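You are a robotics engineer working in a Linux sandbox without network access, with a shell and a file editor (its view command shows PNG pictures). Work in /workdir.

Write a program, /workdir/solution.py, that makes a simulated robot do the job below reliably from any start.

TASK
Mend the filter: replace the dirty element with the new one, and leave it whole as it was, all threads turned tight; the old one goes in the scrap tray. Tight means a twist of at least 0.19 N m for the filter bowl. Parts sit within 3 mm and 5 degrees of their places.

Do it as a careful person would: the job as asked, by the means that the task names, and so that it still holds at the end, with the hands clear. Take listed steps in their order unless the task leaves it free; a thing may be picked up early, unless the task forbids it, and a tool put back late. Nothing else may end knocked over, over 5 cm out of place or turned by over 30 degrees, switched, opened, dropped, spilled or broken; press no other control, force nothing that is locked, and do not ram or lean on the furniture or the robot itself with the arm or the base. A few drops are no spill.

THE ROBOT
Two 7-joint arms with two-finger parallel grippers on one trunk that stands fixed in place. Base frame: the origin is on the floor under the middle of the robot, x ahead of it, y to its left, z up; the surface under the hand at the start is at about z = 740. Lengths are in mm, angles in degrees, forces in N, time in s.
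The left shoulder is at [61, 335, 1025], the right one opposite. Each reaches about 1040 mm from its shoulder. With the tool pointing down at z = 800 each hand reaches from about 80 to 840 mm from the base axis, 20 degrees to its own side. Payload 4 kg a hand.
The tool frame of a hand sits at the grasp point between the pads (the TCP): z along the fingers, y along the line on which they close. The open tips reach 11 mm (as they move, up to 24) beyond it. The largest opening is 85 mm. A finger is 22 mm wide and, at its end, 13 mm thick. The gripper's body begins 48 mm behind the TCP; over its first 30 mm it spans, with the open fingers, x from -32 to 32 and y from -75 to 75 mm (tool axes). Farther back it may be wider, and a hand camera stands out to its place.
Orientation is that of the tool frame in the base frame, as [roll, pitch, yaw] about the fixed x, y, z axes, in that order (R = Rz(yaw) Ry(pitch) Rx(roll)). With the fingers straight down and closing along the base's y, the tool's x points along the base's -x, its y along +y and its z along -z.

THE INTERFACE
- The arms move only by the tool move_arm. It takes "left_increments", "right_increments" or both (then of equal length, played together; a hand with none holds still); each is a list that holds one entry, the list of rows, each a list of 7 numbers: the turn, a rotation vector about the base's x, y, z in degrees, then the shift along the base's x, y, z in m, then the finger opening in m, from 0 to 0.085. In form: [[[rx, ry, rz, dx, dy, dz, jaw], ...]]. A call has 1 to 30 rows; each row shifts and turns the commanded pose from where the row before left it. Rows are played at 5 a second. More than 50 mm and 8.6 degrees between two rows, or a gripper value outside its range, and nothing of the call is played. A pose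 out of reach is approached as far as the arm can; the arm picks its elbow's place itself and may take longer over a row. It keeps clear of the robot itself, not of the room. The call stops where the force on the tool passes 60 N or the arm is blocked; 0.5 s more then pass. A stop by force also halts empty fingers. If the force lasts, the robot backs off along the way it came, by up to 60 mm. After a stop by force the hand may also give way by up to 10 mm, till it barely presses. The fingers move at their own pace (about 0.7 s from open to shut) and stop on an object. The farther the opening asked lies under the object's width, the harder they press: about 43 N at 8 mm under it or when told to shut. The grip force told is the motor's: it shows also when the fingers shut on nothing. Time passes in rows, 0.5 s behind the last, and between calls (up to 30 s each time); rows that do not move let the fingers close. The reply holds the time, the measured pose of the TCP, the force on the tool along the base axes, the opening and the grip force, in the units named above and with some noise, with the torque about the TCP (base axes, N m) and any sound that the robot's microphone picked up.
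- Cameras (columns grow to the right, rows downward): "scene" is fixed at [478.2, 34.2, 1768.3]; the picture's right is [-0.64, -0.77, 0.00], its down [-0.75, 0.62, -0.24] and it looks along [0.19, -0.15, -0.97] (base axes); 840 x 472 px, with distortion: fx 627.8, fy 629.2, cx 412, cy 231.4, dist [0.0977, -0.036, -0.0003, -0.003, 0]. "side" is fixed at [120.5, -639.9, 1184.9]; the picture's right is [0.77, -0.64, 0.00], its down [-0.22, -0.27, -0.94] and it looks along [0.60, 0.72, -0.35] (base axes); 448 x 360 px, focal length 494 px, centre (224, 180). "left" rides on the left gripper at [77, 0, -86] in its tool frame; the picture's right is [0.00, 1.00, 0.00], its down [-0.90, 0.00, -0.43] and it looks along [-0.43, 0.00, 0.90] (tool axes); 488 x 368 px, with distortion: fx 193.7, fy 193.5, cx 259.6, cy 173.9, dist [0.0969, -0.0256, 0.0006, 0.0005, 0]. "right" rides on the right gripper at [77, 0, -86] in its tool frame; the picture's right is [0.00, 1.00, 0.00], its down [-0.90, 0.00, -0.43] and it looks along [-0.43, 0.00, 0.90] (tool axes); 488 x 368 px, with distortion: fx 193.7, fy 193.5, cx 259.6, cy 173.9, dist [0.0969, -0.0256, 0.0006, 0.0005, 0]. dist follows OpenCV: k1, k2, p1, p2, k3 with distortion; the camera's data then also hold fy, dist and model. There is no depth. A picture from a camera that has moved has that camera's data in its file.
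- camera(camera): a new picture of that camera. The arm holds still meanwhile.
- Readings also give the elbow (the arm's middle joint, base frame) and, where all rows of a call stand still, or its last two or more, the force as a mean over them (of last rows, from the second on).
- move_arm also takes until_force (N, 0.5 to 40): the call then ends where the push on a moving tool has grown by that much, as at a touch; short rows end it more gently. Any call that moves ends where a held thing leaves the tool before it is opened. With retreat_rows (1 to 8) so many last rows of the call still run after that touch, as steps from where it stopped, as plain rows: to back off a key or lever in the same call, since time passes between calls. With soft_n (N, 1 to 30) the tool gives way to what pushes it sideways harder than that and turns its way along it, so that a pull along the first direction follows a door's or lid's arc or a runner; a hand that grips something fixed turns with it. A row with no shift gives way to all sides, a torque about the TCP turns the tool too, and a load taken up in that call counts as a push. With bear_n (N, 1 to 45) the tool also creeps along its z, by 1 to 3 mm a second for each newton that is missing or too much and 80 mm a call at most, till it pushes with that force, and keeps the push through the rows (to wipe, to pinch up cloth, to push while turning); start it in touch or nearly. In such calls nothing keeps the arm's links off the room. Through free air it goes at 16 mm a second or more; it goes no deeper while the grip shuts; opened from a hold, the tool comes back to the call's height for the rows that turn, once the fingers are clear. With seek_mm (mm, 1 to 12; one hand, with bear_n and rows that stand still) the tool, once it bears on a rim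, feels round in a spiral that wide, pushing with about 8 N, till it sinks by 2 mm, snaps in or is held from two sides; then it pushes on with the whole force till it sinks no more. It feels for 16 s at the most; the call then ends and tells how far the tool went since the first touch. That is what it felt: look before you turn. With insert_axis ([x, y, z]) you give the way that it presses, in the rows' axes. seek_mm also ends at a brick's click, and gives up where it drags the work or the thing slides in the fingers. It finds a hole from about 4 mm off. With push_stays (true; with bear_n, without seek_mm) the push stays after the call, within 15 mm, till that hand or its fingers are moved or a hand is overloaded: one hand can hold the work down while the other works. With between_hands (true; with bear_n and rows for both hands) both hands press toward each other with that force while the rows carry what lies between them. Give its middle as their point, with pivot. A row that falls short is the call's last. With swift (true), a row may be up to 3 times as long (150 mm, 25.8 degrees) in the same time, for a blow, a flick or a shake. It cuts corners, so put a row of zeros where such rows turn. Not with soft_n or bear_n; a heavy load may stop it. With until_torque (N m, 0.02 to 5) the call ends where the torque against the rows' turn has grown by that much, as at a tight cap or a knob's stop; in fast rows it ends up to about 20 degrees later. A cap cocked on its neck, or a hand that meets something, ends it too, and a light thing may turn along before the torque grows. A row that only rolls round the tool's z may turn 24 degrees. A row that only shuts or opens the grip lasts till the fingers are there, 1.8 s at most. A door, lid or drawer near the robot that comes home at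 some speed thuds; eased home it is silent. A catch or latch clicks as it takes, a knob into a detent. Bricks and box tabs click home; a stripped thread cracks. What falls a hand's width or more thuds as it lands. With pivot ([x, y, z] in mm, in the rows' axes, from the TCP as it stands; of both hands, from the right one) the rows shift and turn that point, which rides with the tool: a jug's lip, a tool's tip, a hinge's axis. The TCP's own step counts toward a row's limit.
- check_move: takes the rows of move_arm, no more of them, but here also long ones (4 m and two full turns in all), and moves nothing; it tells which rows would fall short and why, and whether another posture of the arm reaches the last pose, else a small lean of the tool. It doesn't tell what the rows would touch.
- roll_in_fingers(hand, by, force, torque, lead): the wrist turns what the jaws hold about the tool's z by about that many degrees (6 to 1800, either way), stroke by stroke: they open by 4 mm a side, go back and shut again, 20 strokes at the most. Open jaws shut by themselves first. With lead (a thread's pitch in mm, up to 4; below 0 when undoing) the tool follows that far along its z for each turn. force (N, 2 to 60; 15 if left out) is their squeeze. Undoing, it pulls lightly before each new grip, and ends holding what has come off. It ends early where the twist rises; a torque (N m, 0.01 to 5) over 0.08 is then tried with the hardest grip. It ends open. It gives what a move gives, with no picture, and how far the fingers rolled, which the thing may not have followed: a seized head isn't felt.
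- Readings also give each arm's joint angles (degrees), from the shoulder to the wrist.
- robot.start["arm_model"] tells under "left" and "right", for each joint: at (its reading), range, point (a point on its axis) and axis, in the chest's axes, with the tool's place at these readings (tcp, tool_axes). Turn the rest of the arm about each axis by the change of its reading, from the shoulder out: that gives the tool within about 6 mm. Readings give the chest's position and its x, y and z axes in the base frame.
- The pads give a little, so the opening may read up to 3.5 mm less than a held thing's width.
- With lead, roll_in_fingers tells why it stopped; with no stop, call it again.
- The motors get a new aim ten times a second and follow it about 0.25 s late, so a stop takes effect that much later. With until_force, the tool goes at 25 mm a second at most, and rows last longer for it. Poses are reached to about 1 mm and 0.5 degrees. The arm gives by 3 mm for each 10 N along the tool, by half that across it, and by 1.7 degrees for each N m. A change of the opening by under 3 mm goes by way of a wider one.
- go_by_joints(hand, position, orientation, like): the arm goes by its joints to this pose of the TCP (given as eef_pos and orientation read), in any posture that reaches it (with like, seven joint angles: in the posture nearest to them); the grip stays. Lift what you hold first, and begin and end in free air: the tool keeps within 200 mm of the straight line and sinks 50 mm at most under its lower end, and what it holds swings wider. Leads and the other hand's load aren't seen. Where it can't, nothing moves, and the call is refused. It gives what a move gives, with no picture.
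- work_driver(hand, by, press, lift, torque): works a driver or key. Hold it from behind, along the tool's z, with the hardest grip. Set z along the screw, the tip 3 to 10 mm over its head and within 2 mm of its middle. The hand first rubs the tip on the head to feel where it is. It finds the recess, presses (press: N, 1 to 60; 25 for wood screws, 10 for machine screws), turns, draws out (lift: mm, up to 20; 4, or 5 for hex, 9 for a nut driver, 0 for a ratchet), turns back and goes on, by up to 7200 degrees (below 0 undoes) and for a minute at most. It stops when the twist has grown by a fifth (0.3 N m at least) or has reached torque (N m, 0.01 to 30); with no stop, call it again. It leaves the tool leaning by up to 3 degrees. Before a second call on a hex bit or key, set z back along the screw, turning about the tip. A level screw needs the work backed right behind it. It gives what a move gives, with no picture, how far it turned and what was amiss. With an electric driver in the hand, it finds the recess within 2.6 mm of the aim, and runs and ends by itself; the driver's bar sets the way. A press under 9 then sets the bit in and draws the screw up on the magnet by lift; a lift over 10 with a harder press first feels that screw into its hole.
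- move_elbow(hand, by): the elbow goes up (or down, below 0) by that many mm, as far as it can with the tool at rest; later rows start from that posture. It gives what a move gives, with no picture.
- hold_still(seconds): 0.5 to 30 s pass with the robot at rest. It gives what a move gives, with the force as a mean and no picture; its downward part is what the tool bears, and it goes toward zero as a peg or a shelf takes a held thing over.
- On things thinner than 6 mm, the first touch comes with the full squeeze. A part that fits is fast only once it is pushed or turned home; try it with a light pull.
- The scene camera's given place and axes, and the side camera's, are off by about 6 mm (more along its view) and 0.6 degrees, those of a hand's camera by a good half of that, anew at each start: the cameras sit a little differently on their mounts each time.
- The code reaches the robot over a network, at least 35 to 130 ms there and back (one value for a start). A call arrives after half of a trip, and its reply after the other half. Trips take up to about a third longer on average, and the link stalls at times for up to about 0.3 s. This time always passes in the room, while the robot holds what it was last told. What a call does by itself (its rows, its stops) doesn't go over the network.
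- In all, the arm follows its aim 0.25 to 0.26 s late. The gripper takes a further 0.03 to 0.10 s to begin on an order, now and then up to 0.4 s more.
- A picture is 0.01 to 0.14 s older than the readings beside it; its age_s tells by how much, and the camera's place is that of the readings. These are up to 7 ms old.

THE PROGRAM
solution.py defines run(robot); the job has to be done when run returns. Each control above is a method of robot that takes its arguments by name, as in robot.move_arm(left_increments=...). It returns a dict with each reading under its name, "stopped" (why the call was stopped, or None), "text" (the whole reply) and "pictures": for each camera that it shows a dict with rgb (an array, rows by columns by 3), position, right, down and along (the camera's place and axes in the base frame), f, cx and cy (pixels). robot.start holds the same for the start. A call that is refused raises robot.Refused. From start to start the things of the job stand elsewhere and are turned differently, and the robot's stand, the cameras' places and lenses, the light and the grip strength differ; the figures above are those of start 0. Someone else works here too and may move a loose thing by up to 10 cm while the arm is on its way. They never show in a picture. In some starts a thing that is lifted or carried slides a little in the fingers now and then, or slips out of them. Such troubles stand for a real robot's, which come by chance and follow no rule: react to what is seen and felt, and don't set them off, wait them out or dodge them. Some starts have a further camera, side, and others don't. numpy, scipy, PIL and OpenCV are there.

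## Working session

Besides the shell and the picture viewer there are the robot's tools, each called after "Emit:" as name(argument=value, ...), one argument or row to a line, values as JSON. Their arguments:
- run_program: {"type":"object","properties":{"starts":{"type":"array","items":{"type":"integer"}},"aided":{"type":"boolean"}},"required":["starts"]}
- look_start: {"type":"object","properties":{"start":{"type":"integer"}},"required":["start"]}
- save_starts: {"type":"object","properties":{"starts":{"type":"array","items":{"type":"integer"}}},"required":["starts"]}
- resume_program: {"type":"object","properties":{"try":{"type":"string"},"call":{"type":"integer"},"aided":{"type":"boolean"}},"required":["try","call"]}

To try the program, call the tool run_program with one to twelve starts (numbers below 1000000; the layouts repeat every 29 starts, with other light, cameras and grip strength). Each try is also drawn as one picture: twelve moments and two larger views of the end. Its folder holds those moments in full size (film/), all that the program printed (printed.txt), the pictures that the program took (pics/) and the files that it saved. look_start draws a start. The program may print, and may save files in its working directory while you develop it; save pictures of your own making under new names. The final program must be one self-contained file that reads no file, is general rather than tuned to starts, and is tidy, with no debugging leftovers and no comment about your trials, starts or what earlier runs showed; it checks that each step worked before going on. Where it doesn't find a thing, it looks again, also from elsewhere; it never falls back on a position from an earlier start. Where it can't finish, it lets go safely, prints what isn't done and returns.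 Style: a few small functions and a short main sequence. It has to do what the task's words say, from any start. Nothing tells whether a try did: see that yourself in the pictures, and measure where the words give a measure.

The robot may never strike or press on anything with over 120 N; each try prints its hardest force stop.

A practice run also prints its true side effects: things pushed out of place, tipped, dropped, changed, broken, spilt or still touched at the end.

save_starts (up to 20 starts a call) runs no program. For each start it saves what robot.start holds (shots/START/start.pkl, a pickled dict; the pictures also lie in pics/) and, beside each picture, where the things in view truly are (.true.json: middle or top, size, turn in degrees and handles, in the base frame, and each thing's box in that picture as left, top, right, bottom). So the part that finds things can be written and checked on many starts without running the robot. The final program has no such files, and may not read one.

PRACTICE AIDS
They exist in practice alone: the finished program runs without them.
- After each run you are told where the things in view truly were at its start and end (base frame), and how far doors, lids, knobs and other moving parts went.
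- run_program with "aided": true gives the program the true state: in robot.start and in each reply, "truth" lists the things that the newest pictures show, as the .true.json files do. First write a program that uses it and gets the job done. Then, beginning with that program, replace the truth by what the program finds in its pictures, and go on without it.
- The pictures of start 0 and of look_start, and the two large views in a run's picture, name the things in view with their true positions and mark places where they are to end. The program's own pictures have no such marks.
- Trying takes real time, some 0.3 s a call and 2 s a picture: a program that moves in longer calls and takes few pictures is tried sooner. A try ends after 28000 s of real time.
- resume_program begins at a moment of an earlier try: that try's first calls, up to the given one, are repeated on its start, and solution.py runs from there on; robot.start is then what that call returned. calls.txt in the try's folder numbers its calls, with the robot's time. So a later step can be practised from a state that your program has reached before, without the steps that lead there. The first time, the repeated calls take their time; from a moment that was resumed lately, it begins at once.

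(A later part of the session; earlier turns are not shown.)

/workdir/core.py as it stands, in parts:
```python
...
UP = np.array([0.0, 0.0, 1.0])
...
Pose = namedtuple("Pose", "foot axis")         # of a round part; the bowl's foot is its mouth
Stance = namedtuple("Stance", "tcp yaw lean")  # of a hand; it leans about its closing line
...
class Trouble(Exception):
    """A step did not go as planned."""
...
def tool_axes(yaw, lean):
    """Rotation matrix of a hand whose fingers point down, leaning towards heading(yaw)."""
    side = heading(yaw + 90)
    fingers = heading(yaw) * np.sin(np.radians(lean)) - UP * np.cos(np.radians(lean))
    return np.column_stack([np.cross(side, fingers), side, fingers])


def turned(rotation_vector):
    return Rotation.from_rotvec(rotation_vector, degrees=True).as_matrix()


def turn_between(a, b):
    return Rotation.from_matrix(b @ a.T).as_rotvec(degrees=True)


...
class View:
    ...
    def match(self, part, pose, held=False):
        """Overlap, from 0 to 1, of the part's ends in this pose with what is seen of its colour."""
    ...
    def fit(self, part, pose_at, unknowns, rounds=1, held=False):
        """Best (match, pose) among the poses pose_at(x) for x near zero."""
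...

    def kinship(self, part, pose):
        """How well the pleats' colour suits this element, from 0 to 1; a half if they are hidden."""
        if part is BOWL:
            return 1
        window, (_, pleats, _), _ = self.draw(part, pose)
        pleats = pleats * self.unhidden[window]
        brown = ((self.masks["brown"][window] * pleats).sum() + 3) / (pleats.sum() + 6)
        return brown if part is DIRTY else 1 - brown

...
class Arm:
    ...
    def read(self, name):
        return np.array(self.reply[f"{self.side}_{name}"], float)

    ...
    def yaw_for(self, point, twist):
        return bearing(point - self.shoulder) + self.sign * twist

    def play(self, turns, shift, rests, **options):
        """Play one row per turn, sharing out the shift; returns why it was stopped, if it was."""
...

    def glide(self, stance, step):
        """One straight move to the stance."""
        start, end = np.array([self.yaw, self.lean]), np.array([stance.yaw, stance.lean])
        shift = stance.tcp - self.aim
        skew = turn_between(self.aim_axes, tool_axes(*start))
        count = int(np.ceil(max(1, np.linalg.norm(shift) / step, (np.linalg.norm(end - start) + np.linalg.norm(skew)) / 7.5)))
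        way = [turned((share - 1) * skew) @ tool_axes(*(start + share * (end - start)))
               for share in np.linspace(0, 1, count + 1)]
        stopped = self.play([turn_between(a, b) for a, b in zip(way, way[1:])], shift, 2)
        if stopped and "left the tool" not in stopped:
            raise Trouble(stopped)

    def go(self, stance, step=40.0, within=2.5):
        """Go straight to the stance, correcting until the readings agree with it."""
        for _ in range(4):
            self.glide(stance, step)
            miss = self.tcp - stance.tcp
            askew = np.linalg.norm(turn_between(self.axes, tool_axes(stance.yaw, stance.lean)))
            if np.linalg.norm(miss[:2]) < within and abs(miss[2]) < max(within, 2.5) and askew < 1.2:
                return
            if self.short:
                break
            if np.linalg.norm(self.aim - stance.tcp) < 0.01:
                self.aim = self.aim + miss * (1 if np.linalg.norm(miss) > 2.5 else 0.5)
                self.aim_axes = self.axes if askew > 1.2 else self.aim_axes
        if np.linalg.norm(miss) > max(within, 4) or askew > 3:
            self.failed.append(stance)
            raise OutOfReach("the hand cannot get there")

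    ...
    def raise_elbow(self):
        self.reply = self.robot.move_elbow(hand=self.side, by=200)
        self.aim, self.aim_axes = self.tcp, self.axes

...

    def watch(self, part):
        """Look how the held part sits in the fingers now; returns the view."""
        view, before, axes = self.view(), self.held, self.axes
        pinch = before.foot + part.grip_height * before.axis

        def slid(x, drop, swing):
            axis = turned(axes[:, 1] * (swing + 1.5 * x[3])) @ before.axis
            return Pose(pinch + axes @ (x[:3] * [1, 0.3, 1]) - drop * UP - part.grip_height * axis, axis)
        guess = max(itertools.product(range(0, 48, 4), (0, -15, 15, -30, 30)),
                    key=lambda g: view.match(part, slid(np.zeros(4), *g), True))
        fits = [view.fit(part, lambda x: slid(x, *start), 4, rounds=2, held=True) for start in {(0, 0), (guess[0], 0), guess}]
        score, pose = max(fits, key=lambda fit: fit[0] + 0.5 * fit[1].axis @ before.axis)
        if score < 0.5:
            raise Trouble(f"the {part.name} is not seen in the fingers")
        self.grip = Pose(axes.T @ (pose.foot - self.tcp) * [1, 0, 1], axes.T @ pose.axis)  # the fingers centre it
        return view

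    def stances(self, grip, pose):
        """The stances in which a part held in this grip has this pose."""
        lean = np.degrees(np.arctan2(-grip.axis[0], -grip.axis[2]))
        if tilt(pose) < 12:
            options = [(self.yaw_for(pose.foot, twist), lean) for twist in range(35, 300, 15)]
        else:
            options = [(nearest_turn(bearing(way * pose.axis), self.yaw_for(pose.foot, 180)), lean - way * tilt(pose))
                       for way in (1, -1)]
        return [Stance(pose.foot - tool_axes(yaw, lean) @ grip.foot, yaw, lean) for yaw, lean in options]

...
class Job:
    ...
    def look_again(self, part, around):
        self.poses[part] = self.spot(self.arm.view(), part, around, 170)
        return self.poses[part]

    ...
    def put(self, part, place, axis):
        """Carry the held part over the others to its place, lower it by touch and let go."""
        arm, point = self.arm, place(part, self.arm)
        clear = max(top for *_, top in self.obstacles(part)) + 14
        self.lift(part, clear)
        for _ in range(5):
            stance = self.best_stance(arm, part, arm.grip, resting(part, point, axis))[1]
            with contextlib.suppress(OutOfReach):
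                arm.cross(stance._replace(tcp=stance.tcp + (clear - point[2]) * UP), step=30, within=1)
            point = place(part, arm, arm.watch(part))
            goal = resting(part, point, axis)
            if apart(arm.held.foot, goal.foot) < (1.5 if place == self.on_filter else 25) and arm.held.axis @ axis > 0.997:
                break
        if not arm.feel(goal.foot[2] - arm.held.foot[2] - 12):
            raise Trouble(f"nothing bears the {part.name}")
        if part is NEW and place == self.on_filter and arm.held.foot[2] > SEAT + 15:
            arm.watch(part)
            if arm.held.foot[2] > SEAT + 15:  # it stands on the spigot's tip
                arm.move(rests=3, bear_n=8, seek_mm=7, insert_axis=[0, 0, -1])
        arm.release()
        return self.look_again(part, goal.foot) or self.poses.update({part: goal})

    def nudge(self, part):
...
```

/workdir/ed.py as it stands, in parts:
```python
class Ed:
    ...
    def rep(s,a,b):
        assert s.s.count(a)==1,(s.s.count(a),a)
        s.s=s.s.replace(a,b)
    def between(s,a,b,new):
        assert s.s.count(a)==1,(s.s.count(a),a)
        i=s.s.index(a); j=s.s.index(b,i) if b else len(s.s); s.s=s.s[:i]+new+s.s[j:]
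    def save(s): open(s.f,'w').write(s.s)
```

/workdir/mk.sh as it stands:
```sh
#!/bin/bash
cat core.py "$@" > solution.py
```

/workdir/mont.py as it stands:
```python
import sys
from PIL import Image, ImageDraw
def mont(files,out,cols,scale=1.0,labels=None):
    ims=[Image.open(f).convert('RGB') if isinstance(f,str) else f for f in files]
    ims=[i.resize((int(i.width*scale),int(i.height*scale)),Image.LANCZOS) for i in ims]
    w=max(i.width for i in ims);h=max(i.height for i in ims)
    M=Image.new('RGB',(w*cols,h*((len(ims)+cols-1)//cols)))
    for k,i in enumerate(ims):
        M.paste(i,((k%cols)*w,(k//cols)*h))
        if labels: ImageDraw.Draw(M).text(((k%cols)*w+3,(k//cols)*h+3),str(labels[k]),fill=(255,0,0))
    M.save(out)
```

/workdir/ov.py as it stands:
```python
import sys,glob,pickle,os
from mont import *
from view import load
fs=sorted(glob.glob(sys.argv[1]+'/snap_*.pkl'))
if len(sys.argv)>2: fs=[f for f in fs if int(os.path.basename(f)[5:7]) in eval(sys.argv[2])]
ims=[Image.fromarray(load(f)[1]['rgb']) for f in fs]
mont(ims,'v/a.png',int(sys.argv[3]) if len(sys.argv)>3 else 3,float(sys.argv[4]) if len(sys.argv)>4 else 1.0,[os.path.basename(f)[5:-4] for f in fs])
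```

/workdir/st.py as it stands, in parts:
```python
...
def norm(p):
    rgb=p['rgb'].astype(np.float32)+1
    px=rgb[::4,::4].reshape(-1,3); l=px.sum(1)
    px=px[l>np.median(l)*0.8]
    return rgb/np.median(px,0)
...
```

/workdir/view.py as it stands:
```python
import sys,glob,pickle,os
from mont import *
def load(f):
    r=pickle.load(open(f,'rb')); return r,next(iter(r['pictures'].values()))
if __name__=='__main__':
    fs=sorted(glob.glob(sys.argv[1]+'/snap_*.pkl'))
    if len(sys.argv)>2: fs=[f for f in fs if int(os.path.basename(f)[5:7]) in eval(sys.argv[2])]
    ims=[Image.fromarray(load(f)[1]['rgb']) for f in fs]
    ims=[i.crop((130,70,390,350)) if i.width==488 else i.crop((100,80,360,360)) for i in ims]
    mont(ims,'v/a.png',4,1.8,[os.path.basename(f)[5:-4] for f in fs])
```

```bash
cd /workdir && grep -n -B22 -A6 "upper arm" runs/018_start9/log.txt | cut -c1-190 | head -60; grep -E "^  > (plan|spot|appr)|!!" runs/018_start9/log.txt | cut -c1-170 | sed -n 14,50p
```

```text
251-#185 l t=389.0 n=5 p=[497.0,75.2,870.5] F=[-0.3,0.5,-0.3] Mz=0.03 w=52.6 j=[14,40,-27,88,22,57,74] el=270 
252-#186 l t=390.5 n=2 p=[497.0,75.2,870.4] F=[0.0,-0.2,0.7] Mz=-0.03 w=85.4 j=[14,40,-27,88,22,57,74] el=270 
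253-#187 pic 27 left
254-  > spot  new element  170 -> [514.0 88.5 755.5 t90 h-123]  s=0.84 TRUE [497.  63. 756.] t90 err [ 0.3 -0.7 -0.5] cpu 2.0
255-  > put new element in_the_open  -> [514.0 88.5 755.5 t90 h-123]  cpu 3.2
256-  > plan new element on_filter  -> (3.55 left [-34.4 0.0 36.6 t125 h0] <488 47 766 y57 l35> in_the_open )  cpu 1.2
257-#188 l t=395.2 n=3 p=[496.6,74.8,900.5] F=[-0.9,0.3,0.4] Mz=-0.02 w=85.4 j=[14,38,-28,86,20,61,75] el=275 
258-#189 l t=397.3 n=7 p=[488.3,46.5,900.4] F=[-0.2,0.8,-0.4] Mz=0.0 w=85.4 j=[45,44,-13,81,42,77,49] el=128 
259-#190 l t=398.8 n=4 p=[487.5,47.2,862.8] F=[0.3,-0.7,0.4] Mz=0.02 w=85.4 j=[45,47,-13,83,44,73,46] el=116 
260-#191 pic 28 left
261-  > spot  new element  170 -> [513.7 87.6 755.5 t90 h-123]  s=0.84 TRUE [497.  63. 756.] t90 err [-0.2 -1.5 -0.5] cpu 1.4
262-  > plan new element on_filter  -> (3.55 left [-34.4 0.0 36.6 t125 h0] <487 46 766 y57 l35> in_the_open )  cpu 0.6
263-  > approach new element on_filter -> (3.55 left [-34.4 0.0 36.6 t125 h0] <487 46 766 y57 l35> in_the_open )  cpu 3.4
264-#192 l t=402.3 n=3 p=[487.0,46.5,864.0] F=[0.2,-0.4,-0.3] Mz=0.0 w=49.1 j=[45,47,-13,83,44,72,46] el=118 
265-#193 l t=408.0 n=25 p=[487.5,46.6,765.2] F=[-0.3,0.0,-0.1] Mz=-0.02 w=49.1 j=[47,56,-10,85,47,63,39] el=78 
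266-#194 l t=409.3 n=2 p=[487.5,46.6,766.1] F=[0.3,-0.7,1.0] Mz=-0.03 w=29.9 j=[46,56,-10,85,47,63,39] el=80 
267-#195 l t=410.4 n=2 p=[487.6,46.3,775.0] F=[-0.3,0.2,-0.1] Mz=0.01 w=29.9 j=[46,55,-10,85,47,64,39] el=84 
268-  > pick new element (3.55 left [-34.4 0.0 36.6 t125 h0] <487 46 766 y57 l35> in_the_open ) -> None  cpu 0.0
269-#196 l t=413.1 n=10 p=[487.9,46.0,882.1] F=[0.1,0.0,-0.3] Mz=0.03 w=29.9 j=[45,45,-13,82,43,74,48] el=121 
270-#197 pic 29 left
271-  > watch new element ->  [514.0 86.2 859.6 t78 h-123] depth 51.6 TRUE t90 err [-0.5 -1.2 -5. ] cpu 0.6
272-#198 l t=417.1 n=13 p=[494.2,67.4,899.7] F=[0.5,-0.5,-0.7] Mz=0.05 w=29.9 j=[-18,55,-49,84,-4,61,102] el=443 
273:#199 l t=418.2 n=3 p=[491.5,66.7,898.5] F=[-0.7,0.1,-0.3] Mz=-0.04 w=29.9 j=[-18,55,-49,84,-4,61,102] el=439 stopped in row 3 (left hand): the arm was blocked (upper arm on something o
274:!! TROUBLE put stopped in row 3 (left hand): the arm was blocked (upper arm on something outside); the commanded pose is now the measured one
275-#200 l t=424.6 n=30 p=[492.4,64.4,794.4] F=[-1.1,-0.5,0.2] Mz=0.01 w=29.9 j=[-16,65,-46,86,0,51,106] el=437 stopped in row 29 (left hand): the force on the tool changed by as much as 
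276-#201 l t=425.9 n=2 p=[492.8,64.0,793.9] F=[-0.2,0.3,0.0] Mz=0.0 w=52.2 j=[-16,65,-46,86,0,51,106] el=437 
277-#202 l t=427.5 n=5 p=[494.1,65.3,894.2] F=[0.6,-0.3,0.1] Mz=0.02 w=52.2 j=[-17,55,-49,84,-3,60,102] el=439 
278-#203 l t=429.0 n=2 p=[493.8,65.8,894.9] F=[0.0,0.4,0.1] Mz=0.0 w=85.4 j=[-17,55,-49,84,-3,60,102] el=439 
279-#204 pic 30 left
280-  > spot  new element  170 -> [496.7 70.5 740.0 t0 h0]  s=0.76 TRUE [496.  70. 771.] t180 err [0.7 0.5 0. ] cpu 0.5
  > spot  dirty element  170 -> [525.5 87.2 755.5 t90 h2]  s=0.81 TRUE [555.  88. 756.] t90 err [ 1.5  0.4 -0.5] cpu 1.1
  > plan dirty element in_tray  -> (71.84 left [42.0 0.0 12.5 t90 h180] <545 88 768 y182 l0> in_tray )  cpu 0.2
  > approach dirty element in_tray -> (71.84 left [42.0 0.0 12.5 t90 h180] <545 88 768 y182 l0> in_tray )  cpu 1.8
  > spot  dirty element  170 -> [528.0 90.5 755.5 t90 h-178]  s=0.82 TRUE [497.  89. 755.] t90 err [0.1 0.2 0.5] cpu 0.8
  > plan dirty element in_tray  -> (0.31 left [42.0 0.0 12.5 t90 h180] <508 90 768 y2 l0> in_tray )  cpu 0.4
  > spot  dirty element  170 -> [527.6 90.6 755.5 t90 h-178]  s=0.80 TRUE [497.  89. 755.] t90 err [-0.4  0.4  0.5] cpu 1.3
  > plan dirty element in_tray  -> (0.31 left [42.0 0.0 12.5 t90 h180] <508 90 768 y2 l0> in_tray )  cpu 0.2
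  > approach dirty element in_tray -> (0.31 left [42.0 0.0 12.5 t90 h180] <508 90 768 y2 l0> in_tray )  cpu 2.1
  > spot  dirty element  170 -> [617.8 232.2 755.5 t90 h-122]  s=0.73 TRUE [600. 205. 759.] t90 err [ 1.2  1.  -3.5] cpu 1.4
  > plan new element on_filter  -> (0.00 right [0.0 0.0 42.0 t180 h0] <529 -216 782 y-81 l-0> on_filter )  cpu 1.7
  > spot  new element  170 -> [522.6 -220.9 740.0 t0 h0]  s=0.93 TRUE [ 522. -220.  771.] t0 err [ 0.6 -0.9  0. ] cpu 0.8
  > plan new element on_filter  -> (0.00 right [0.0 0.0 42.0 t180 h0] <523 -221 782 y-81 l-0> on_filter )  cpu 1.0
  > approach new element on_filter -> (0.00 right [0.0 0.0 42.0 t180 h0] <523 -221 782 y-81 l-0> on_filter )  cpu 3.6
!! SABOTAGE new 2 12
!! TROUBLE put the part slipped out of the fingers
  > spot  new element  170 -> [518.4 -117.6 755.5 t90 h115]  s=0.83 TRUE [507. -88. 756.] t90 err [-1.7 -1.5 -0.5] cpu 1.1
  > plan new element on_filter  -> (12.83 right [24.1 0.0 46.9 t145 h180] <514 -109 763 y-65 l-55> in_the_open )  cpu 1.2
  > spot  new element  170 -> [493.8 -61.8 755.5 t90 h-65]  s=0.83 TRUE [507. -88. 756.] t90 err [ 0.2 -1.8 -0.5] cpu 0.9
  > plan new element on_filter  -> (12.82 right [-34.4 0.0 36.6 t125 h0] <515 -106 766 y-245 l35> in_the_open )  cpu 0.6
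  > plan new element on_filter  -> (12.82 right [-34.4 0.0 36.6 t125 h0] <515 -106 766 y-245 l35> in_the_open )  cpu 1.1
  > spot  new element  170 -> [493.3 -60.0 755.5 t90 h-64]  s=0.82 TRUE [507. -88. 756.] t90 err [-0.4  0.1 -0.5] cpu 1.1
  > plan new element on_filter  -> (12.82 right [-34.4 0.0 36.6 t125 h0] <514 -104 766 y-244 l35> in_the_open )  cpu 0.6
  > approach new element on_filter -> (12.82 right [-34.4 0.0 36.6 t125 h0] <514 -104 766 y-244 l35> in_the_open )  cpu 5.6
!! TROUBLE pick the fingers met something on their way down
  > spot  new element  170 -> [493.3 -60.8 755.5 t90 h-64]  s=0.86 TRUE [507. -88. 756.] t90 err [-0.2 -0.7 -0.5] cpu 0.7
  > plan new element on_filter  -> (16.18 left [-40.6 0.0 23.4 t105 h0] <513 -101 768 y116 l15> in_the_open )  cpu 1.2
  > spot  new element  170 -> [520.7 -116.4 755.5 t90 h116]  s=0.88 TRUE [507. -88. 756.] t90 err [ 0.2 -0.5 -0.5] cpu 0.5
  > plan new element on_filter  -> (16.75 left [-40.6 0.0 23.4 t105 h0] <513 -101 768 y116 l15> in_the_open )  cpu 0.4
  > approach new element on_filter -> (16.75 left [-40.6 0.0 23.4 t105 h0] <513 -101 768 y116 l15> in_the_open )  cpu 2.2
!! TROUBLE pick the fingers met something on their way down
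  > spot  new element  170 -> [493.7 -60.8 755.5 t90 h-64]  s=0.88 TRUE [507. -88. 756.] t90 err [ 0.2 -0.7 -0.5] cpu 0.7
  > plan new element on_filter  -> (8.33 left [42.0 0.0 12.5 t90 h180] <502 -79 768 y116 l0> in_the_open )  cpu 0.9
  > spot  new element  170 -> [493.7 -60.6 755.5 t90 h-64]  s=0.86 TRUE [507. -88. 756.] t90 err [ 0.2 -0.5 -0.5] cpu 0.8
  > plan new element on_filter  -> (8.33 left [42.0 0.0 12.5 t90 h180] <502 -79 768 y116 l0> in_the_open )  cpu 0.6
  > approach new element on_filter -> (8.33 left [42.0 0.0 12.5 t90 h180] <502 -79 768 y116 l0> in_the_open )  cpu 2.5
  > spot  new element  170 -> [514.0 88.5 755.5 t90 h-123]  s=0.84 TRUE [497.  63. 756.] t90 err [ 0.3 -0.7 -0.5] cpu 2.0
  > plan new element on_filter  -> (3.55 left [-34.4 0.0 36.6 t125 h0] <488 47 766 y57 l35> in_the_open )  cpu 1.2
```

```bash
cd /workdir && grep -E " l t=" runs/018_start8/log.txt | awk '{for(i=1;i<=NF;i++) if($i ~ /^el=/){v=substr($i,4)+0; if(v>415) print}}' | cut -c1-170 | head -20; grep -E "^  > (plan|spot|appr|put)|!!" runs/018_start8/log.txt | cut -c1-170 | sed -n 8,40p
```

```text
#1 l t=3.4 n=14 p=[413.3,299.6,1010.4] F=[0.8,0.1,-0.4] Mz=-0.03 w=85.2 j=[-49,24,-74,102,24,72,60] el=458 
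  > spot  dirty element  170 -> [533.4 57.2 784.5 t0 h0]  s=0.83 TRUE [535.  60. 811.] t0 err [-1.6 -2.8  4.5] cpu 0.9
  > plan dirty element in_tray  -> (0.00 left [0.0 0.0 42.0 t180 h0] <533 57 826 y65 l-0> in_tray )  cpu 0.6
  > approach dirty element in_tray -> (0.00 left [0.0 0.0 42.0 t180 h0] <533 57 826 y65 l-0> in_tray )  cpu 2.8
!! SABOTAGE dirty 7 14
!! TROUBLE put the part slipped out of the fingers
  > spot  dirty element  170 -> [545.5 274.8 740.0 t0 h0]  s=0.83 TRUE [546. 275. 775.] t0 err [-0.5 -0.2 -4. ] cpu 0.3
  > plan dirty element in_tray  -> (0.00 left [0.0 0.0 42.0 t180 h0] <545 275 782 y88 l-0> in_tray )  cpu 1.6
  > spot  dirty element  170 -> [545.8 275.9 740.0 t0 h0]  s=0.82 TRUE [546. 275. 775.] t0 err [-0.2  0.9 -4. ] cpu 0.3
  > plan dirty element in_tray  -> (0.00 left [0.0 0.0 42.0 t180 h0] <546 276 782 y88 l-0> in_tray )  cpu 0.9
  > approach dirty element in_tray -> (0.00 left [0.0 0.0 42.0 t180 h0] <546 276 782 y88 l-0> in_tray )  cpu 2.9
  > spot  dirty element  170 -> [544.9 308.1 740.0 t0 h0]  s=0.83 TRUE [545. 308. 775.] t0 err [-0.1  0.1 -4. ] cpu 0.3
  > put dirty element in_tray  -> [544.9 308.1 740.0 t0 h0]  cpu 1.6
  > plan new element on_filter  -> (0.57 left [0.0 0.0 42.0 t180 h0] <642 -48 782 y2 l-0> on_filter )  cpu 1.3
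  > spot  new element  170 -> [646.5 -57.3 740.0 t0 h0]  s=0.93 TRUE [647. -58. 771.] t0 err [-0.5  0.7  0. ] cpu 0.9
  > plan new element on_filter  -> (4.59 left [10.9 0.0 40.6 t165 h180] <647 -57 782 y1 l15> on_filter )  cpu 0.9
  > approach new element on_filter -> (4.59 left [10.9 0.0 40.6 t165 h180] <647 -57 782 y1 l15> on_filter )  cpu 3.1
!! SABOTAGE new 0 11
!! TROUBLE put the part slipped out of the fingers
  > spot  new element  170 -> [540.3 -78.3 755.5 t90 h15]  s=0.85 TRUE [571. -70. 756.] t90 err [-0.7 -0.2 -0.5] cpu 0.8
  > plan new element on_filter  -> (10.16 right [-40.6 0.0 23.4 t105 h0] <584 -67 768 y-165 l15> in_the_open )  cpu 1.1
  > spot  new element  170 -> [542.0 -76.7 755.5 t90 h15]  s=0.84 TRUE [571. -70. 756.] t90 err [ 0.9  1.4 -0.5] cpu 1.3
  > plan new element on_filter  -> (10.64 right [-40.6 0.0 23.4 t105 h0] <586 -65 768 y-165 l15> in_the_open )  cpu 0.6
  > approach new element on_filter -> (10.64 right [-40.6 0.0 23.4 t105 h0] <586 -65 768 y-165 l15> in_the_open )  cpu 3.1
  > spot  new element  170 -> [570.7 -207.4 740.0 t0 h0]  s=0.84 TRUE [ 570. -206.  771.] t180 err [ 0.7 -1.4  0. ] cpu 0.4
  > put new element in_the_open  -> [570.7 -207.4 740.0 t0 h0]  cpu 2.1
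  > plan new element on_filter  -> (0.00 right [0.0 0.0 42.0 t180 h0] <571 -207 782 y-81 l-0> on_filter )  cpu 1.7
  > spot  new element  170 -> [569.9 -205.3 740.0 t0 h0]  s=0.84 TRUE [ 570. -206.  771.] t180 err [-0.1  0.7  0. ] cpu 0.3
  > plan new element on_filter  -> (0.00 right [0.0 0.0 42.0 t180 h0] <570 -205 782 y-81 l-0> on_filter )  cpu 0.7
  > approach new element on_filter -> (0.00 right [0.0 0.0 42.0 t180 h0] <570 -205 782 y-81 l-0> on_filter )  cpu 2.7
  > spot  new element  170 -> [534.7 61.1 781.8 t0 h0]  s=0.82 TRUE [535.  60. 811.] t180 err [-0.3  1.1  1.8] cpu 1.0
  > put new element on_filter  -> [534.7 61.1 781.8 t0 h0]  cpu 2.2
  > plan bowl on_filter  -> (0.00 right [0.0 0.0 47.0 t180 h0] <464 -108 787 y-66 l-0> on_filter )  cpu 1.5
  > spot  bowl  170 -> [459.7 -109.6 740.0 t0 h0]  s=0.75 TRUE [ 460. -111.  783.] t0 err [-0.3  1.4  0.5] cpu 4.8
```

```bash
cd /workdir && grep -B3 -A0 "TROUBLE pick" runs/018_start9/log.txt | cut -c1-200; grep -m2 "plan bowl" runs/018_start9/log.txt | cut -c1-150; python3 ov.py runs/018_start9 "[19,20,21,22,23,24]" 3 1.0; python3 - <<'E'
import pickle,glob,re
for k in range(29):
    s=pickle.load(open(f'shots/{k}/start.pkl','rb'))
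    print(k,[round(v) for v in s['left_eef_pos']],[round(v) for v in s['left_elbow']],[round(v) for v in s['left_joint angles']],[round(v) for v in s['left_orientation']])
E
```

```text
  > approach new element on_filter -> (12.82 right [-34.4 0.0 36.6 t125 h0] <514 -104 766 y-244 l35> in_the_open )  cpu 5.6
#153 r t=318.0 n=3 p=[515.1,-104.5,863.6] F=[-0.1,1.1,0.6] Mz=0.02 w=49.2 j=[-8,49,-27,85,-16,60,-67] el=-382 
#154 r t=322.2 n=25 p=[514.9,-104.0,801.5] F=[-0.5,-0.4,-0.1] Mz=-0.01 w=49.2 j=[-8,55,-27,86,-15,53,-64] el=-387 stopped in row 18 (right hand): the force on the tool changed by as much as
!! TROUBLE pick the fingers met something on their way down
--
  > approach new element on_filter -> (16.75 left [-40.6 0.0 23.4 t105 h0] <513 -101 768 y116 l15> in_the_open )  cpu 2.2
#165 l t=346.6 n=3 p=[512.9,-101.4,862.3] F=[0.5,-1.1,0.3] Mz=-0.01 w=49.0 j=[44,67,-7,28,10,99,17] el=63 
#166 l t=351.7 n=24 p=[512.1,-102.3,786.0] F=[-0.3,-0.3,0.9] Mz=0.02 w=49.0 j=[44,71,-6,34,10,90,16] el=56 stopped in row 22 (left hand): the force on the tool changed by as much as 
!! TROUBLE pick the fingers met something on their way down
  > plan bowl on_filter  -> (0.00 left [0.0 0.0 47.0 t180 h0] <590 -35 827 y60 l-0> on_filter )  cpu 0.7
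  > plan bowl on_filter  -> (0.00 right [0.0 0.0 47.0 t180 h0] <590 -35 827 y-65 l-0> on_filter )  cpu 0.7
0 [440, 134, 1113] [187, 321, 1426] [8, 18, -28, 75, 8, 89, 145] [180, 0, -180]
1 [436, 148, 1077] [191, 337, 1428] [-1, 18, -38, 83, 11, 83, 143] [180, 0, 180]
2 [489, 237, 1068] [211, 378, 1417] [-15, 23, -41, 80, 15, 83, 154] [180, 0, -180]
3 [494, 412, 1107] [196, 311, 1423] [11, 19, 32, 75, -10, 89, -160] [180, 0, -180]
4 [419, 189, 1083] [148, 346, 1434] [-6, 13, -34, 87, 7, 82, 151] [-180, 0, 180]
5 [426, 172, 1085] [157, 334, 1436] [3, 14, -26, 85, 6, 83, 150] [-180, 0, 180]
6 [433, 155, 1053] [187, 340, 1428] [-2, 18, -37, 87, 11, 78, 144] [-180, 0, 180]
7 [498, 219, 1049] [233, 385, 1406] [-15, 26, -46, 80, 18, 81, 149] [-180, 0, -180]
8 [392, 241, 1105] [231, 507, 1367] [-43, 36, -103, 90, 36, 98, 123] [-180, 0, -180]
9 [444, 121, 1098] [196, 316, 1419] [9, 20, -29, 76, 9, 87, 143] [180, 0, 180]
10 [426, 172, 1100] [162, 337, 1435] [-2, 14, -33, 82, 8, 86, 149] [180, 0, 180]
11 [490, 235, 1044] [216, 376, 1417] [-14, 23, -39, 83, 14, 79, 154] [-180, 0, 180]
12 [442, 126, 1077] [193, 315, 1424] [9, 19, -27, 80, 9, 83, 144] [-180, 0, 180]
13 [503, 206, 1043] [244, 379, 1399] [-13, 28, -47, 80, 20, 81, 147] [-180, 0, 180]
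14 [464, 283, 1068] [163, 353, 1432] [-9, 15, -20, 86, 5, 80, 168] [180, 0, 180]
15 [470, 272, 1055] [177, 360, 1428] [-13, 17, -28, 87, 8, 78, 164] [-180, 0, 180]
16 [480, 254, 1088] [228, 439, 1396] [-31, 29, -69, 79, 27, 90, 145] [180, 0, -180]
17 [464, 282, 1033] [174, 364, 1429] [-14, 17, -27, 91, 8, 74, 166] [180, 0, 180]
18 [432, 156, 1082] [195, 357, 1424] [-9, 20, -48, 83, 14, 84, 141] [-180, 0, -180]
19 [483, 249, 1035] [214, 399, 1413] [-22, 24, -48, 86, 18, 78, 152] [-180, 0, -180]
20 [423, 180, 1099] [157, 349, 1432] [-7, 14, -39, 84, 9, 85, 149] [-180, 0, 180]
21 [517, 167, 1007] [276, 357, 1386] [-6, 32, -42, 79, 21, 77, 143] [180, 0, 180]
22 [526, 139, 1019] [288, 337, 1377] [0, 33, -40, 74, 21, 80, 142] [-180, 0, -180]
23 [439, 138, 1101] [190, 329, 1424] [4, 18, -34, 78, 10, 87, 144] [180, 0, -180]
24 [494, 227, 1048] [208, 344, 1418] [-3, 21, -24, 82, 8, 78, 159] [-180, 0, 180]
25 [494, 386, 1079] [204, 267, 1414] [27, 22, 52, 81, -17, 86, -156] [-180, 0, -180]
26 [499, 216, 1032] [236, 373, 1405] [-12, 26, -40, 82, 17, 78, 151] [180, 0, 180]
27 [428, 168, 1105] [164, 338, 1434] [-1, 15, -33, 81, 8, 87, 148] [180, 0, -180]
28 [445, 115, 1102] [203, 317, 1419] [8, 20, -32, 74, 11, 88, 141] [180, 0, -180]
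```

View /workdir/v/a.png

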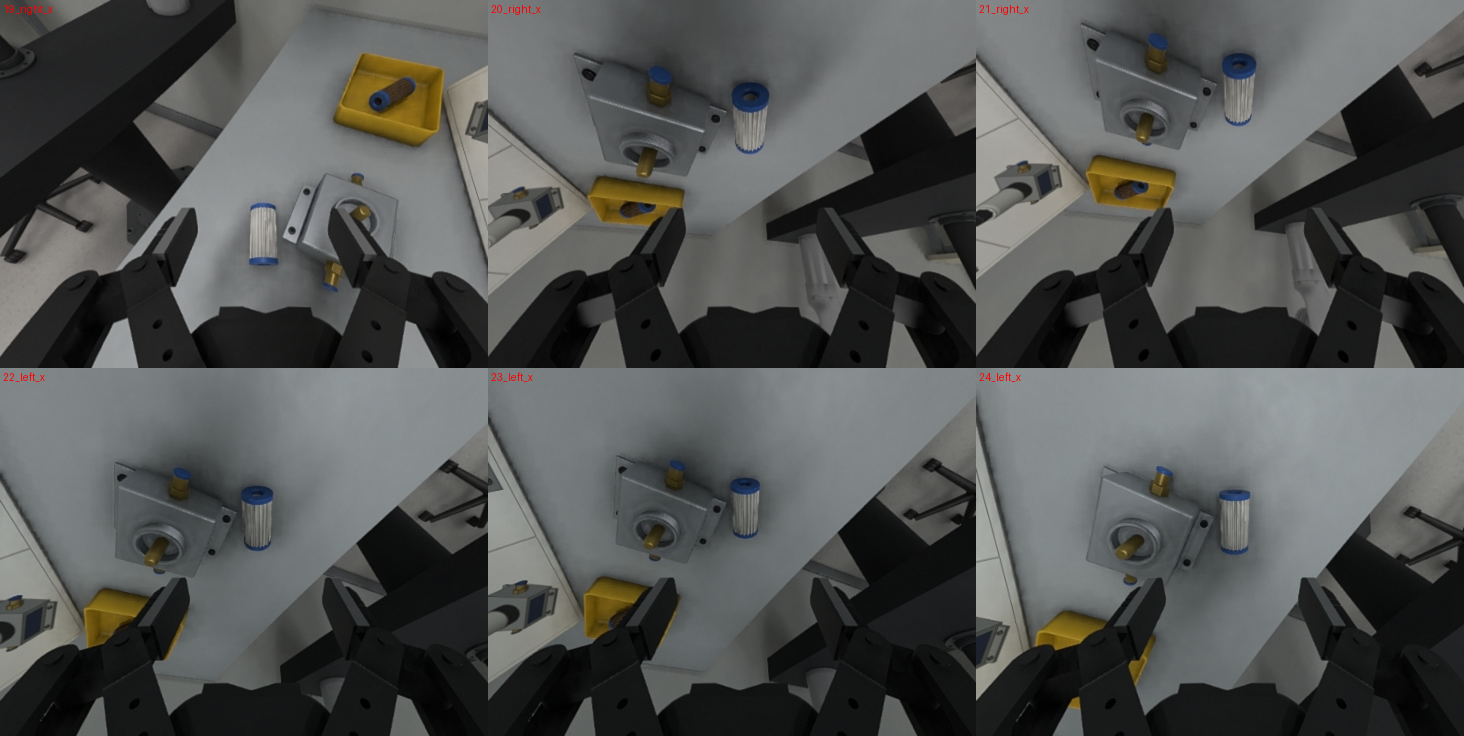

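```bash
cd /workdir && grep -A8 "SABOTAGE" runs/018_start13/log.txt | cut -c1-200; tail -12 runs/018_start2/log.txt | cut -c1-160; python3 - <<'E'
from PIL import Image
import glob
ims=[]
for k in (13,2,10):
    fs=sorted(glob.glob(f'/workdir/runs/018_start{k}/film/*')); print(len(fs),fs[-3:])
    ims.append(Image.open(f'/workdir/runs/018_start{k}/film.png'))
print([i.size for i in ims])
E
```

```text
!! SABOTAGE dirty 3 14
#89 l t=174.8 n=14 p=[640.7,203.4,882.9] F=[-0.1,0.3,-1.0] Mz=0.0 w=0.3 j=[-1,50,-29,66,23,70,86] el=341 
!! TROUBLE put the part slipped out of the fingers
#90 l t=175.8 n=2 p=[640.4,203.4,899.7] F=[1.0,-0.2,-0.2] Mz=0.02 w=0.3 j=[-1,49,-29,64,22,72,87] el=344 
#91 l t=177.5 n=2 p=[640.4,203.3,899.6] F=[-0.1,0.3,0.4] Mz=0.0 w=85.4 j=[-1,49,-29,64,22,72,87] el=344 
#92 pic 9 left
  > spot  dirty element  170 -> None  s=0.00 TRUE [ 649. -125.   16.] t90 cpu 0.2
#93 l t=180.2 n=9 p=[417.7,300.3,1008.6] F=[1.0,-0.5,0.3] Mz=0.05 w=85.4 j=[-21,12,-31,102,6,68,79] el=364 
#94 pic 10 scene
#282 r t=564.1 n=15 p=[584.3,-40.1,829.5] F=[-0.8,-1.4,-0.1] Mz=-0.27 w=50.9 j=[37,51,16,69,-14,62,-30] el=-139 stopped in row 13 (right hand): the torque grew 
#283 r t=565.5 n=4 p=[584.3,-40.0,829.5] F=[-0.1,0.4,-0.3] Mz=0.24 w=50.9 j=[37,51,16,69,-14,62,-31] el=-139 
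#284 r t=566.9 n=4 p=[584.3,-40.0,829.5] F=[1.1,-0.5,-0.3] Mz=0.36 w=50.9 j=[37,51,17,69,-15,62,-34] el=-140 
#285 r t=568.2 n=4 p=[584.3,-40.0,829.5] F=[-0.2,-0.1,0.5] Mz=0.32 w=50.9 j=[37,51,18,69,-15,62,-36] el=-135 
#286 r t=569.6 n=4 p=[584.3,-39.9,829.5] F=[0.4,-0.4,-0.4] Mz=0.59 w=50.9 j=[38,51,18,69,-16,62,-39] el=-134 
#287 r t=570.9 n=2 p=[584.3,-39.9,829.4] F=[-0.2,0.3,-0.3] Mz=-0.04 w=72.8 j=[38,51,18,69,-16,62,-40] el=-133 
#288 r t=572.3 n=4 p=[584.4,-40.0,899.7] F=[-0.4,-0.6,0.5] Mz=0.02 w=72.8 j=[38,47,19,64,-14,71,-41] el=-145 
#289 r t=573.4 n=2 p=[584.4,-39.8,899.8] F=[0.7,-0.8,0.2] Mz=-0.01 w=85.0 j=[38,47,19,64,-14,71,-41] el=-148 
  > screw_down -> True  cpu 0.2
#290 r t=574.4 n=2 p=[584.4,-39.8,899.8] F=[-0.3,0.2,0.0] Mz=0.01 w=85.0 j=[38,47,19,64,-14,71,-41] el=-145 
#291 r t=575.3 n=2 p=[584.4,-39.8,899.8] F=[-0.8,-0.2,0.3] Mz=-0.01 w=85.0 j=[38,47,19,64,-14,71,-41] el=-145 
#292 r t=578.9 n=15 p=[391.0,-500.4,1009.0] F=[-0.1,0.5,0.5] Mz=-0.01 w=85.0 j=[-34,11,-8,101,2,68,85] el=-384 
12 ['/workdir/runs/018_start13/film/09_191s.png', '/workdir/runs/018_start13/film/10_225s.png', '/workdir/runs/018_start13/film/11_267s.png']
12 ['/workdir/runs/018_start2/film/09_374s.png', '/workdir/runs/018_start2/film/10_484s.png', '/workdir/runs/018_start2/film/11_579s.png']
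12 ['/workdir/runs/018_start10/film/09_323s.png', '/workdir/runs/018_start10/film/10_387s.png', '/workdir/runs/018_start10/film/11_479s.png']
[(1280, 1000), (1280, 1000), (1280, 1000)]
```

View /workdir/runs/018_start2/film.png

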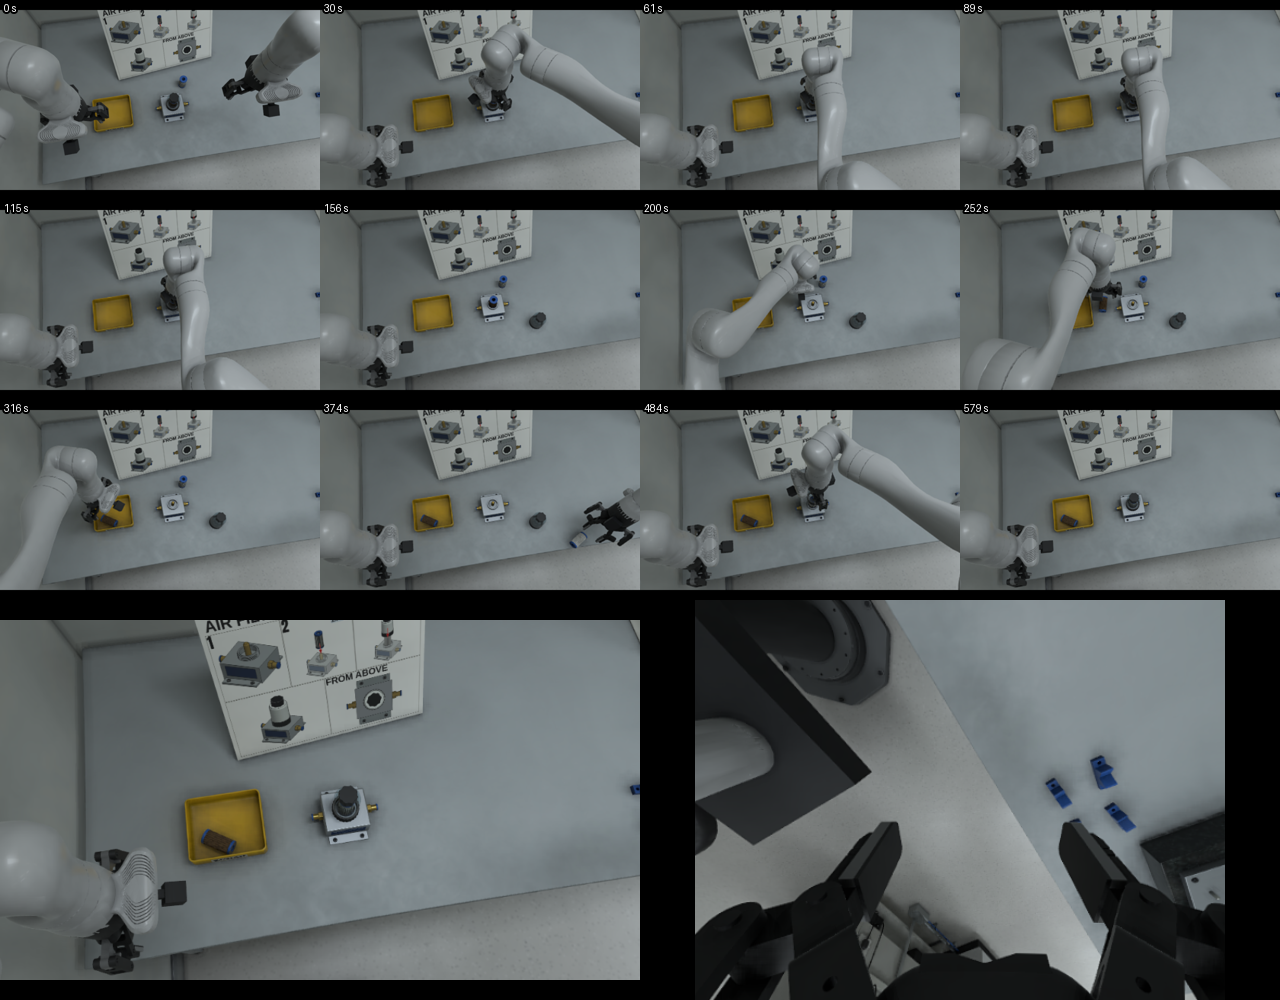

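```bash
cd /workdir && cp core.py core_v3.py && python3 - <<'E'
from ed import Ed
e=Ed()
e.between('''    def glide(self, stance, step):''','''    def go(self, stance''','''    def glide(self, stance, step):
        """One straight move to the stance; a turn swings the elbow out, so it is made in short legs."""
        start, end = np.array([self.yaw, self.lean]), np.array([stance.yaw, stance.lean])
        shift = stance.tcp - self.aim
        skew = turn_between(self.aim_axes, tool_axes(*start))
        angle = np.linalg.norm(end - start) + np.linalg.norm(skew)
        count = int(np.ceil(max(1, np.linalg.norm(shift) / step, angle / 7.5)))
        way = [turned((share - 1) * skew) @ tool_axes(*(start + share * (end - start)))
               for share in np.linspace(0, 1, count + 1)]
        legs = np.array_split([turn_between(a, b) for a, b in zip(way, way[1:])], 1 + int(angle / 23))
        for leg in legs:
            if not self.lane[0] - 15 < self.read("elbow")[1] < self.lane[1] + 15:
                self.raise_elbow()
            stopped = self.play(leg, shift * len(leg) / count, 2 * (leg is legs[-1]))
            if stopped and "left the tool" not in stopped:
                raise Trouble(stopped)
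            if stopped or self.short:
                return

''')
e.between('''    def watch(self, part):''','''    def stances(self''','''    def watch(self, part):
        """Look how the held part sits in the fingers now; returns the view."""
        for _ in range(3):
            view, axes = self.view(), self.axes
            score, pose = view.follow(part, self.held, axes)
            if score > 0.5:
                foot = axes.T @ (pose.foot - self.tcp) * [1, 0, 1]  # the fingers centre it
                self.grip = Pose(foot, axes.T @ pose.axis)
                return view
            turn = np.copysign(40, self.yaw_for(self.tcp, 180) - self.yaw)  # out of any glare
            self.glide(Stance(self.aim, self.yaw + turn, self.lean), 30)
        raise Trouble(f"the {part.name} is not seen in the fingers")

''')
e.rep('''    def kinship(self, part, pose):''','''    def follow(self, part, before, hand_axes):
        """(match, pose) of a held part that may have slid or swung from its pose before."""
        pinch = before.foot + part.grip_height * before.axis

        def slid(x, drop, swing):
            axis = turned(hand_axes[:, 1] * (swing + 1.5 * x[3])) @ before.axis
            return Pose(pinch + hand_axes @ (x[:3] * [1, 0.3, 1]) - drop * UP - part.grip_height * axis, axis)
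        guess = max(itertools.product(range(0, 48, 4), (0, -15, 15, -30, 30)),
                    key=lambda start: self.match(part, slid(np.zeros(4), *start), held=True))
        fits = [self.fit(part, lambda x: slid(x, *start), 4, rounds=2, held=True)
                for start in {(0, 0), (guess[0], 0), guess}]
        return max(fits, key=lambda fit: fit[0] + 0.5 * fit[1].axis @ before.axis)

    def kinship(self, part, pose):''')
e.rep('''        return self.look_again(part, goal.foot) or self.poses.update({part: goal})
''','''        seen = self.look_again(part, goal.foot)
        self.poses[part] = seen or goal
        return seen
''')
e.save()
E
cat ed.py; sed -n '/def glide/,/def cross/p' core.py | head -50
```

```text
class Ed:
    def __init__(s,f='core.py'): s.f=f; s.s=open(f).read()
    def rep(s,a,b):
        assert s.s.count(a)==1,(s.s.count(a),a)
        s.s=s.s.replace(a,b)
    def between(s,a,b,new):
        assert s.s.count(a)==1,(s.s.count(a),a)
        i=s.s.index(a); j=s.s.index(b,i) if b else len(s.s); s.s=s.s[:i]+new+s.s[j:]
    def save(s): open(s.f,'w').write(s.s)
    def glide(self, stance, step):
        """One straight move to the stance; a turn swings the elbow out, so it is made in short legs."""
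        start, end = np.array([self.yaw, self.lean]), np.array([stance.yaw, stance.lean])
        shift = stance.tcp - self.aim
        skew = turn_between(self.aim_axes, tool_axes(*start))
        angle = np.linalg.norm(end - start) + np.linalg.norm(skew)
        count = int(np.ceil(max(1, np.linalg.norm(shift) / step, angle / 7.5)))
        way = [turned((share - 1) * skew) @ tool_axes(*(start + share * (end - start)))
               for share in np.linspace(0, 1, count + 1)]
        legs = np.array_split([turn_between(a, b) for a, b in zip(way, way[1:])], 1 + int(angle / 23))
        for leg in legs:
            if not self.lane[0] - 15 < self.read("elbow")[1] < self.lane[1] + 15:
                self.raise_elbow()
            stopped = self.play(leg, shift * len(leg) / count, 2 * (leg is legs[-1]))
            if stopped and "left the tool" not in stopped:
                raise Trouble(stopped)
            if stopped or self.short:
                return

    def go(self, stance, step=40.0, within=2.5):
        """Go straight to the stance, correcting until the readings agree with it."""
        for _ in range(4):
            self.glide(stance, step)
            miss = self.tcp - stance.tcp
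            askew = np.linalg.norm(turn_between(self.axes, tool_axes(stance.yaw, stance.lean)))
            if np.linalg.norm(miss[:2]) < within and abs(miss[2]) < max(within, 2.5) and askew < 1.2:
                return
            if self.short:
                break
            if np.linalg.norm(self.aim - stance.tcp) < 0.01:
                self.aim = self.aim + miss * (1 if np.linalg.norm(miss) > 2.5 else 0.5)
                self.aim_axes = self.axes if askew > 1.2 else self.aim_axes
        if np.linalg.norm(miss) > max(within, 4) or askew > 3:
            self.failed.append(stance)
            raise OutOfReach("the hand cannot get there")

    def cross(self, stance, **pace):
```

```bash
cd /workdir && echo "DROP=dict(bowl=.6,bowl2=.6)" > d2.py && ./mk.sh dbg.py d2.py && python3 -c "import solution"
```

```text
(no output)
```

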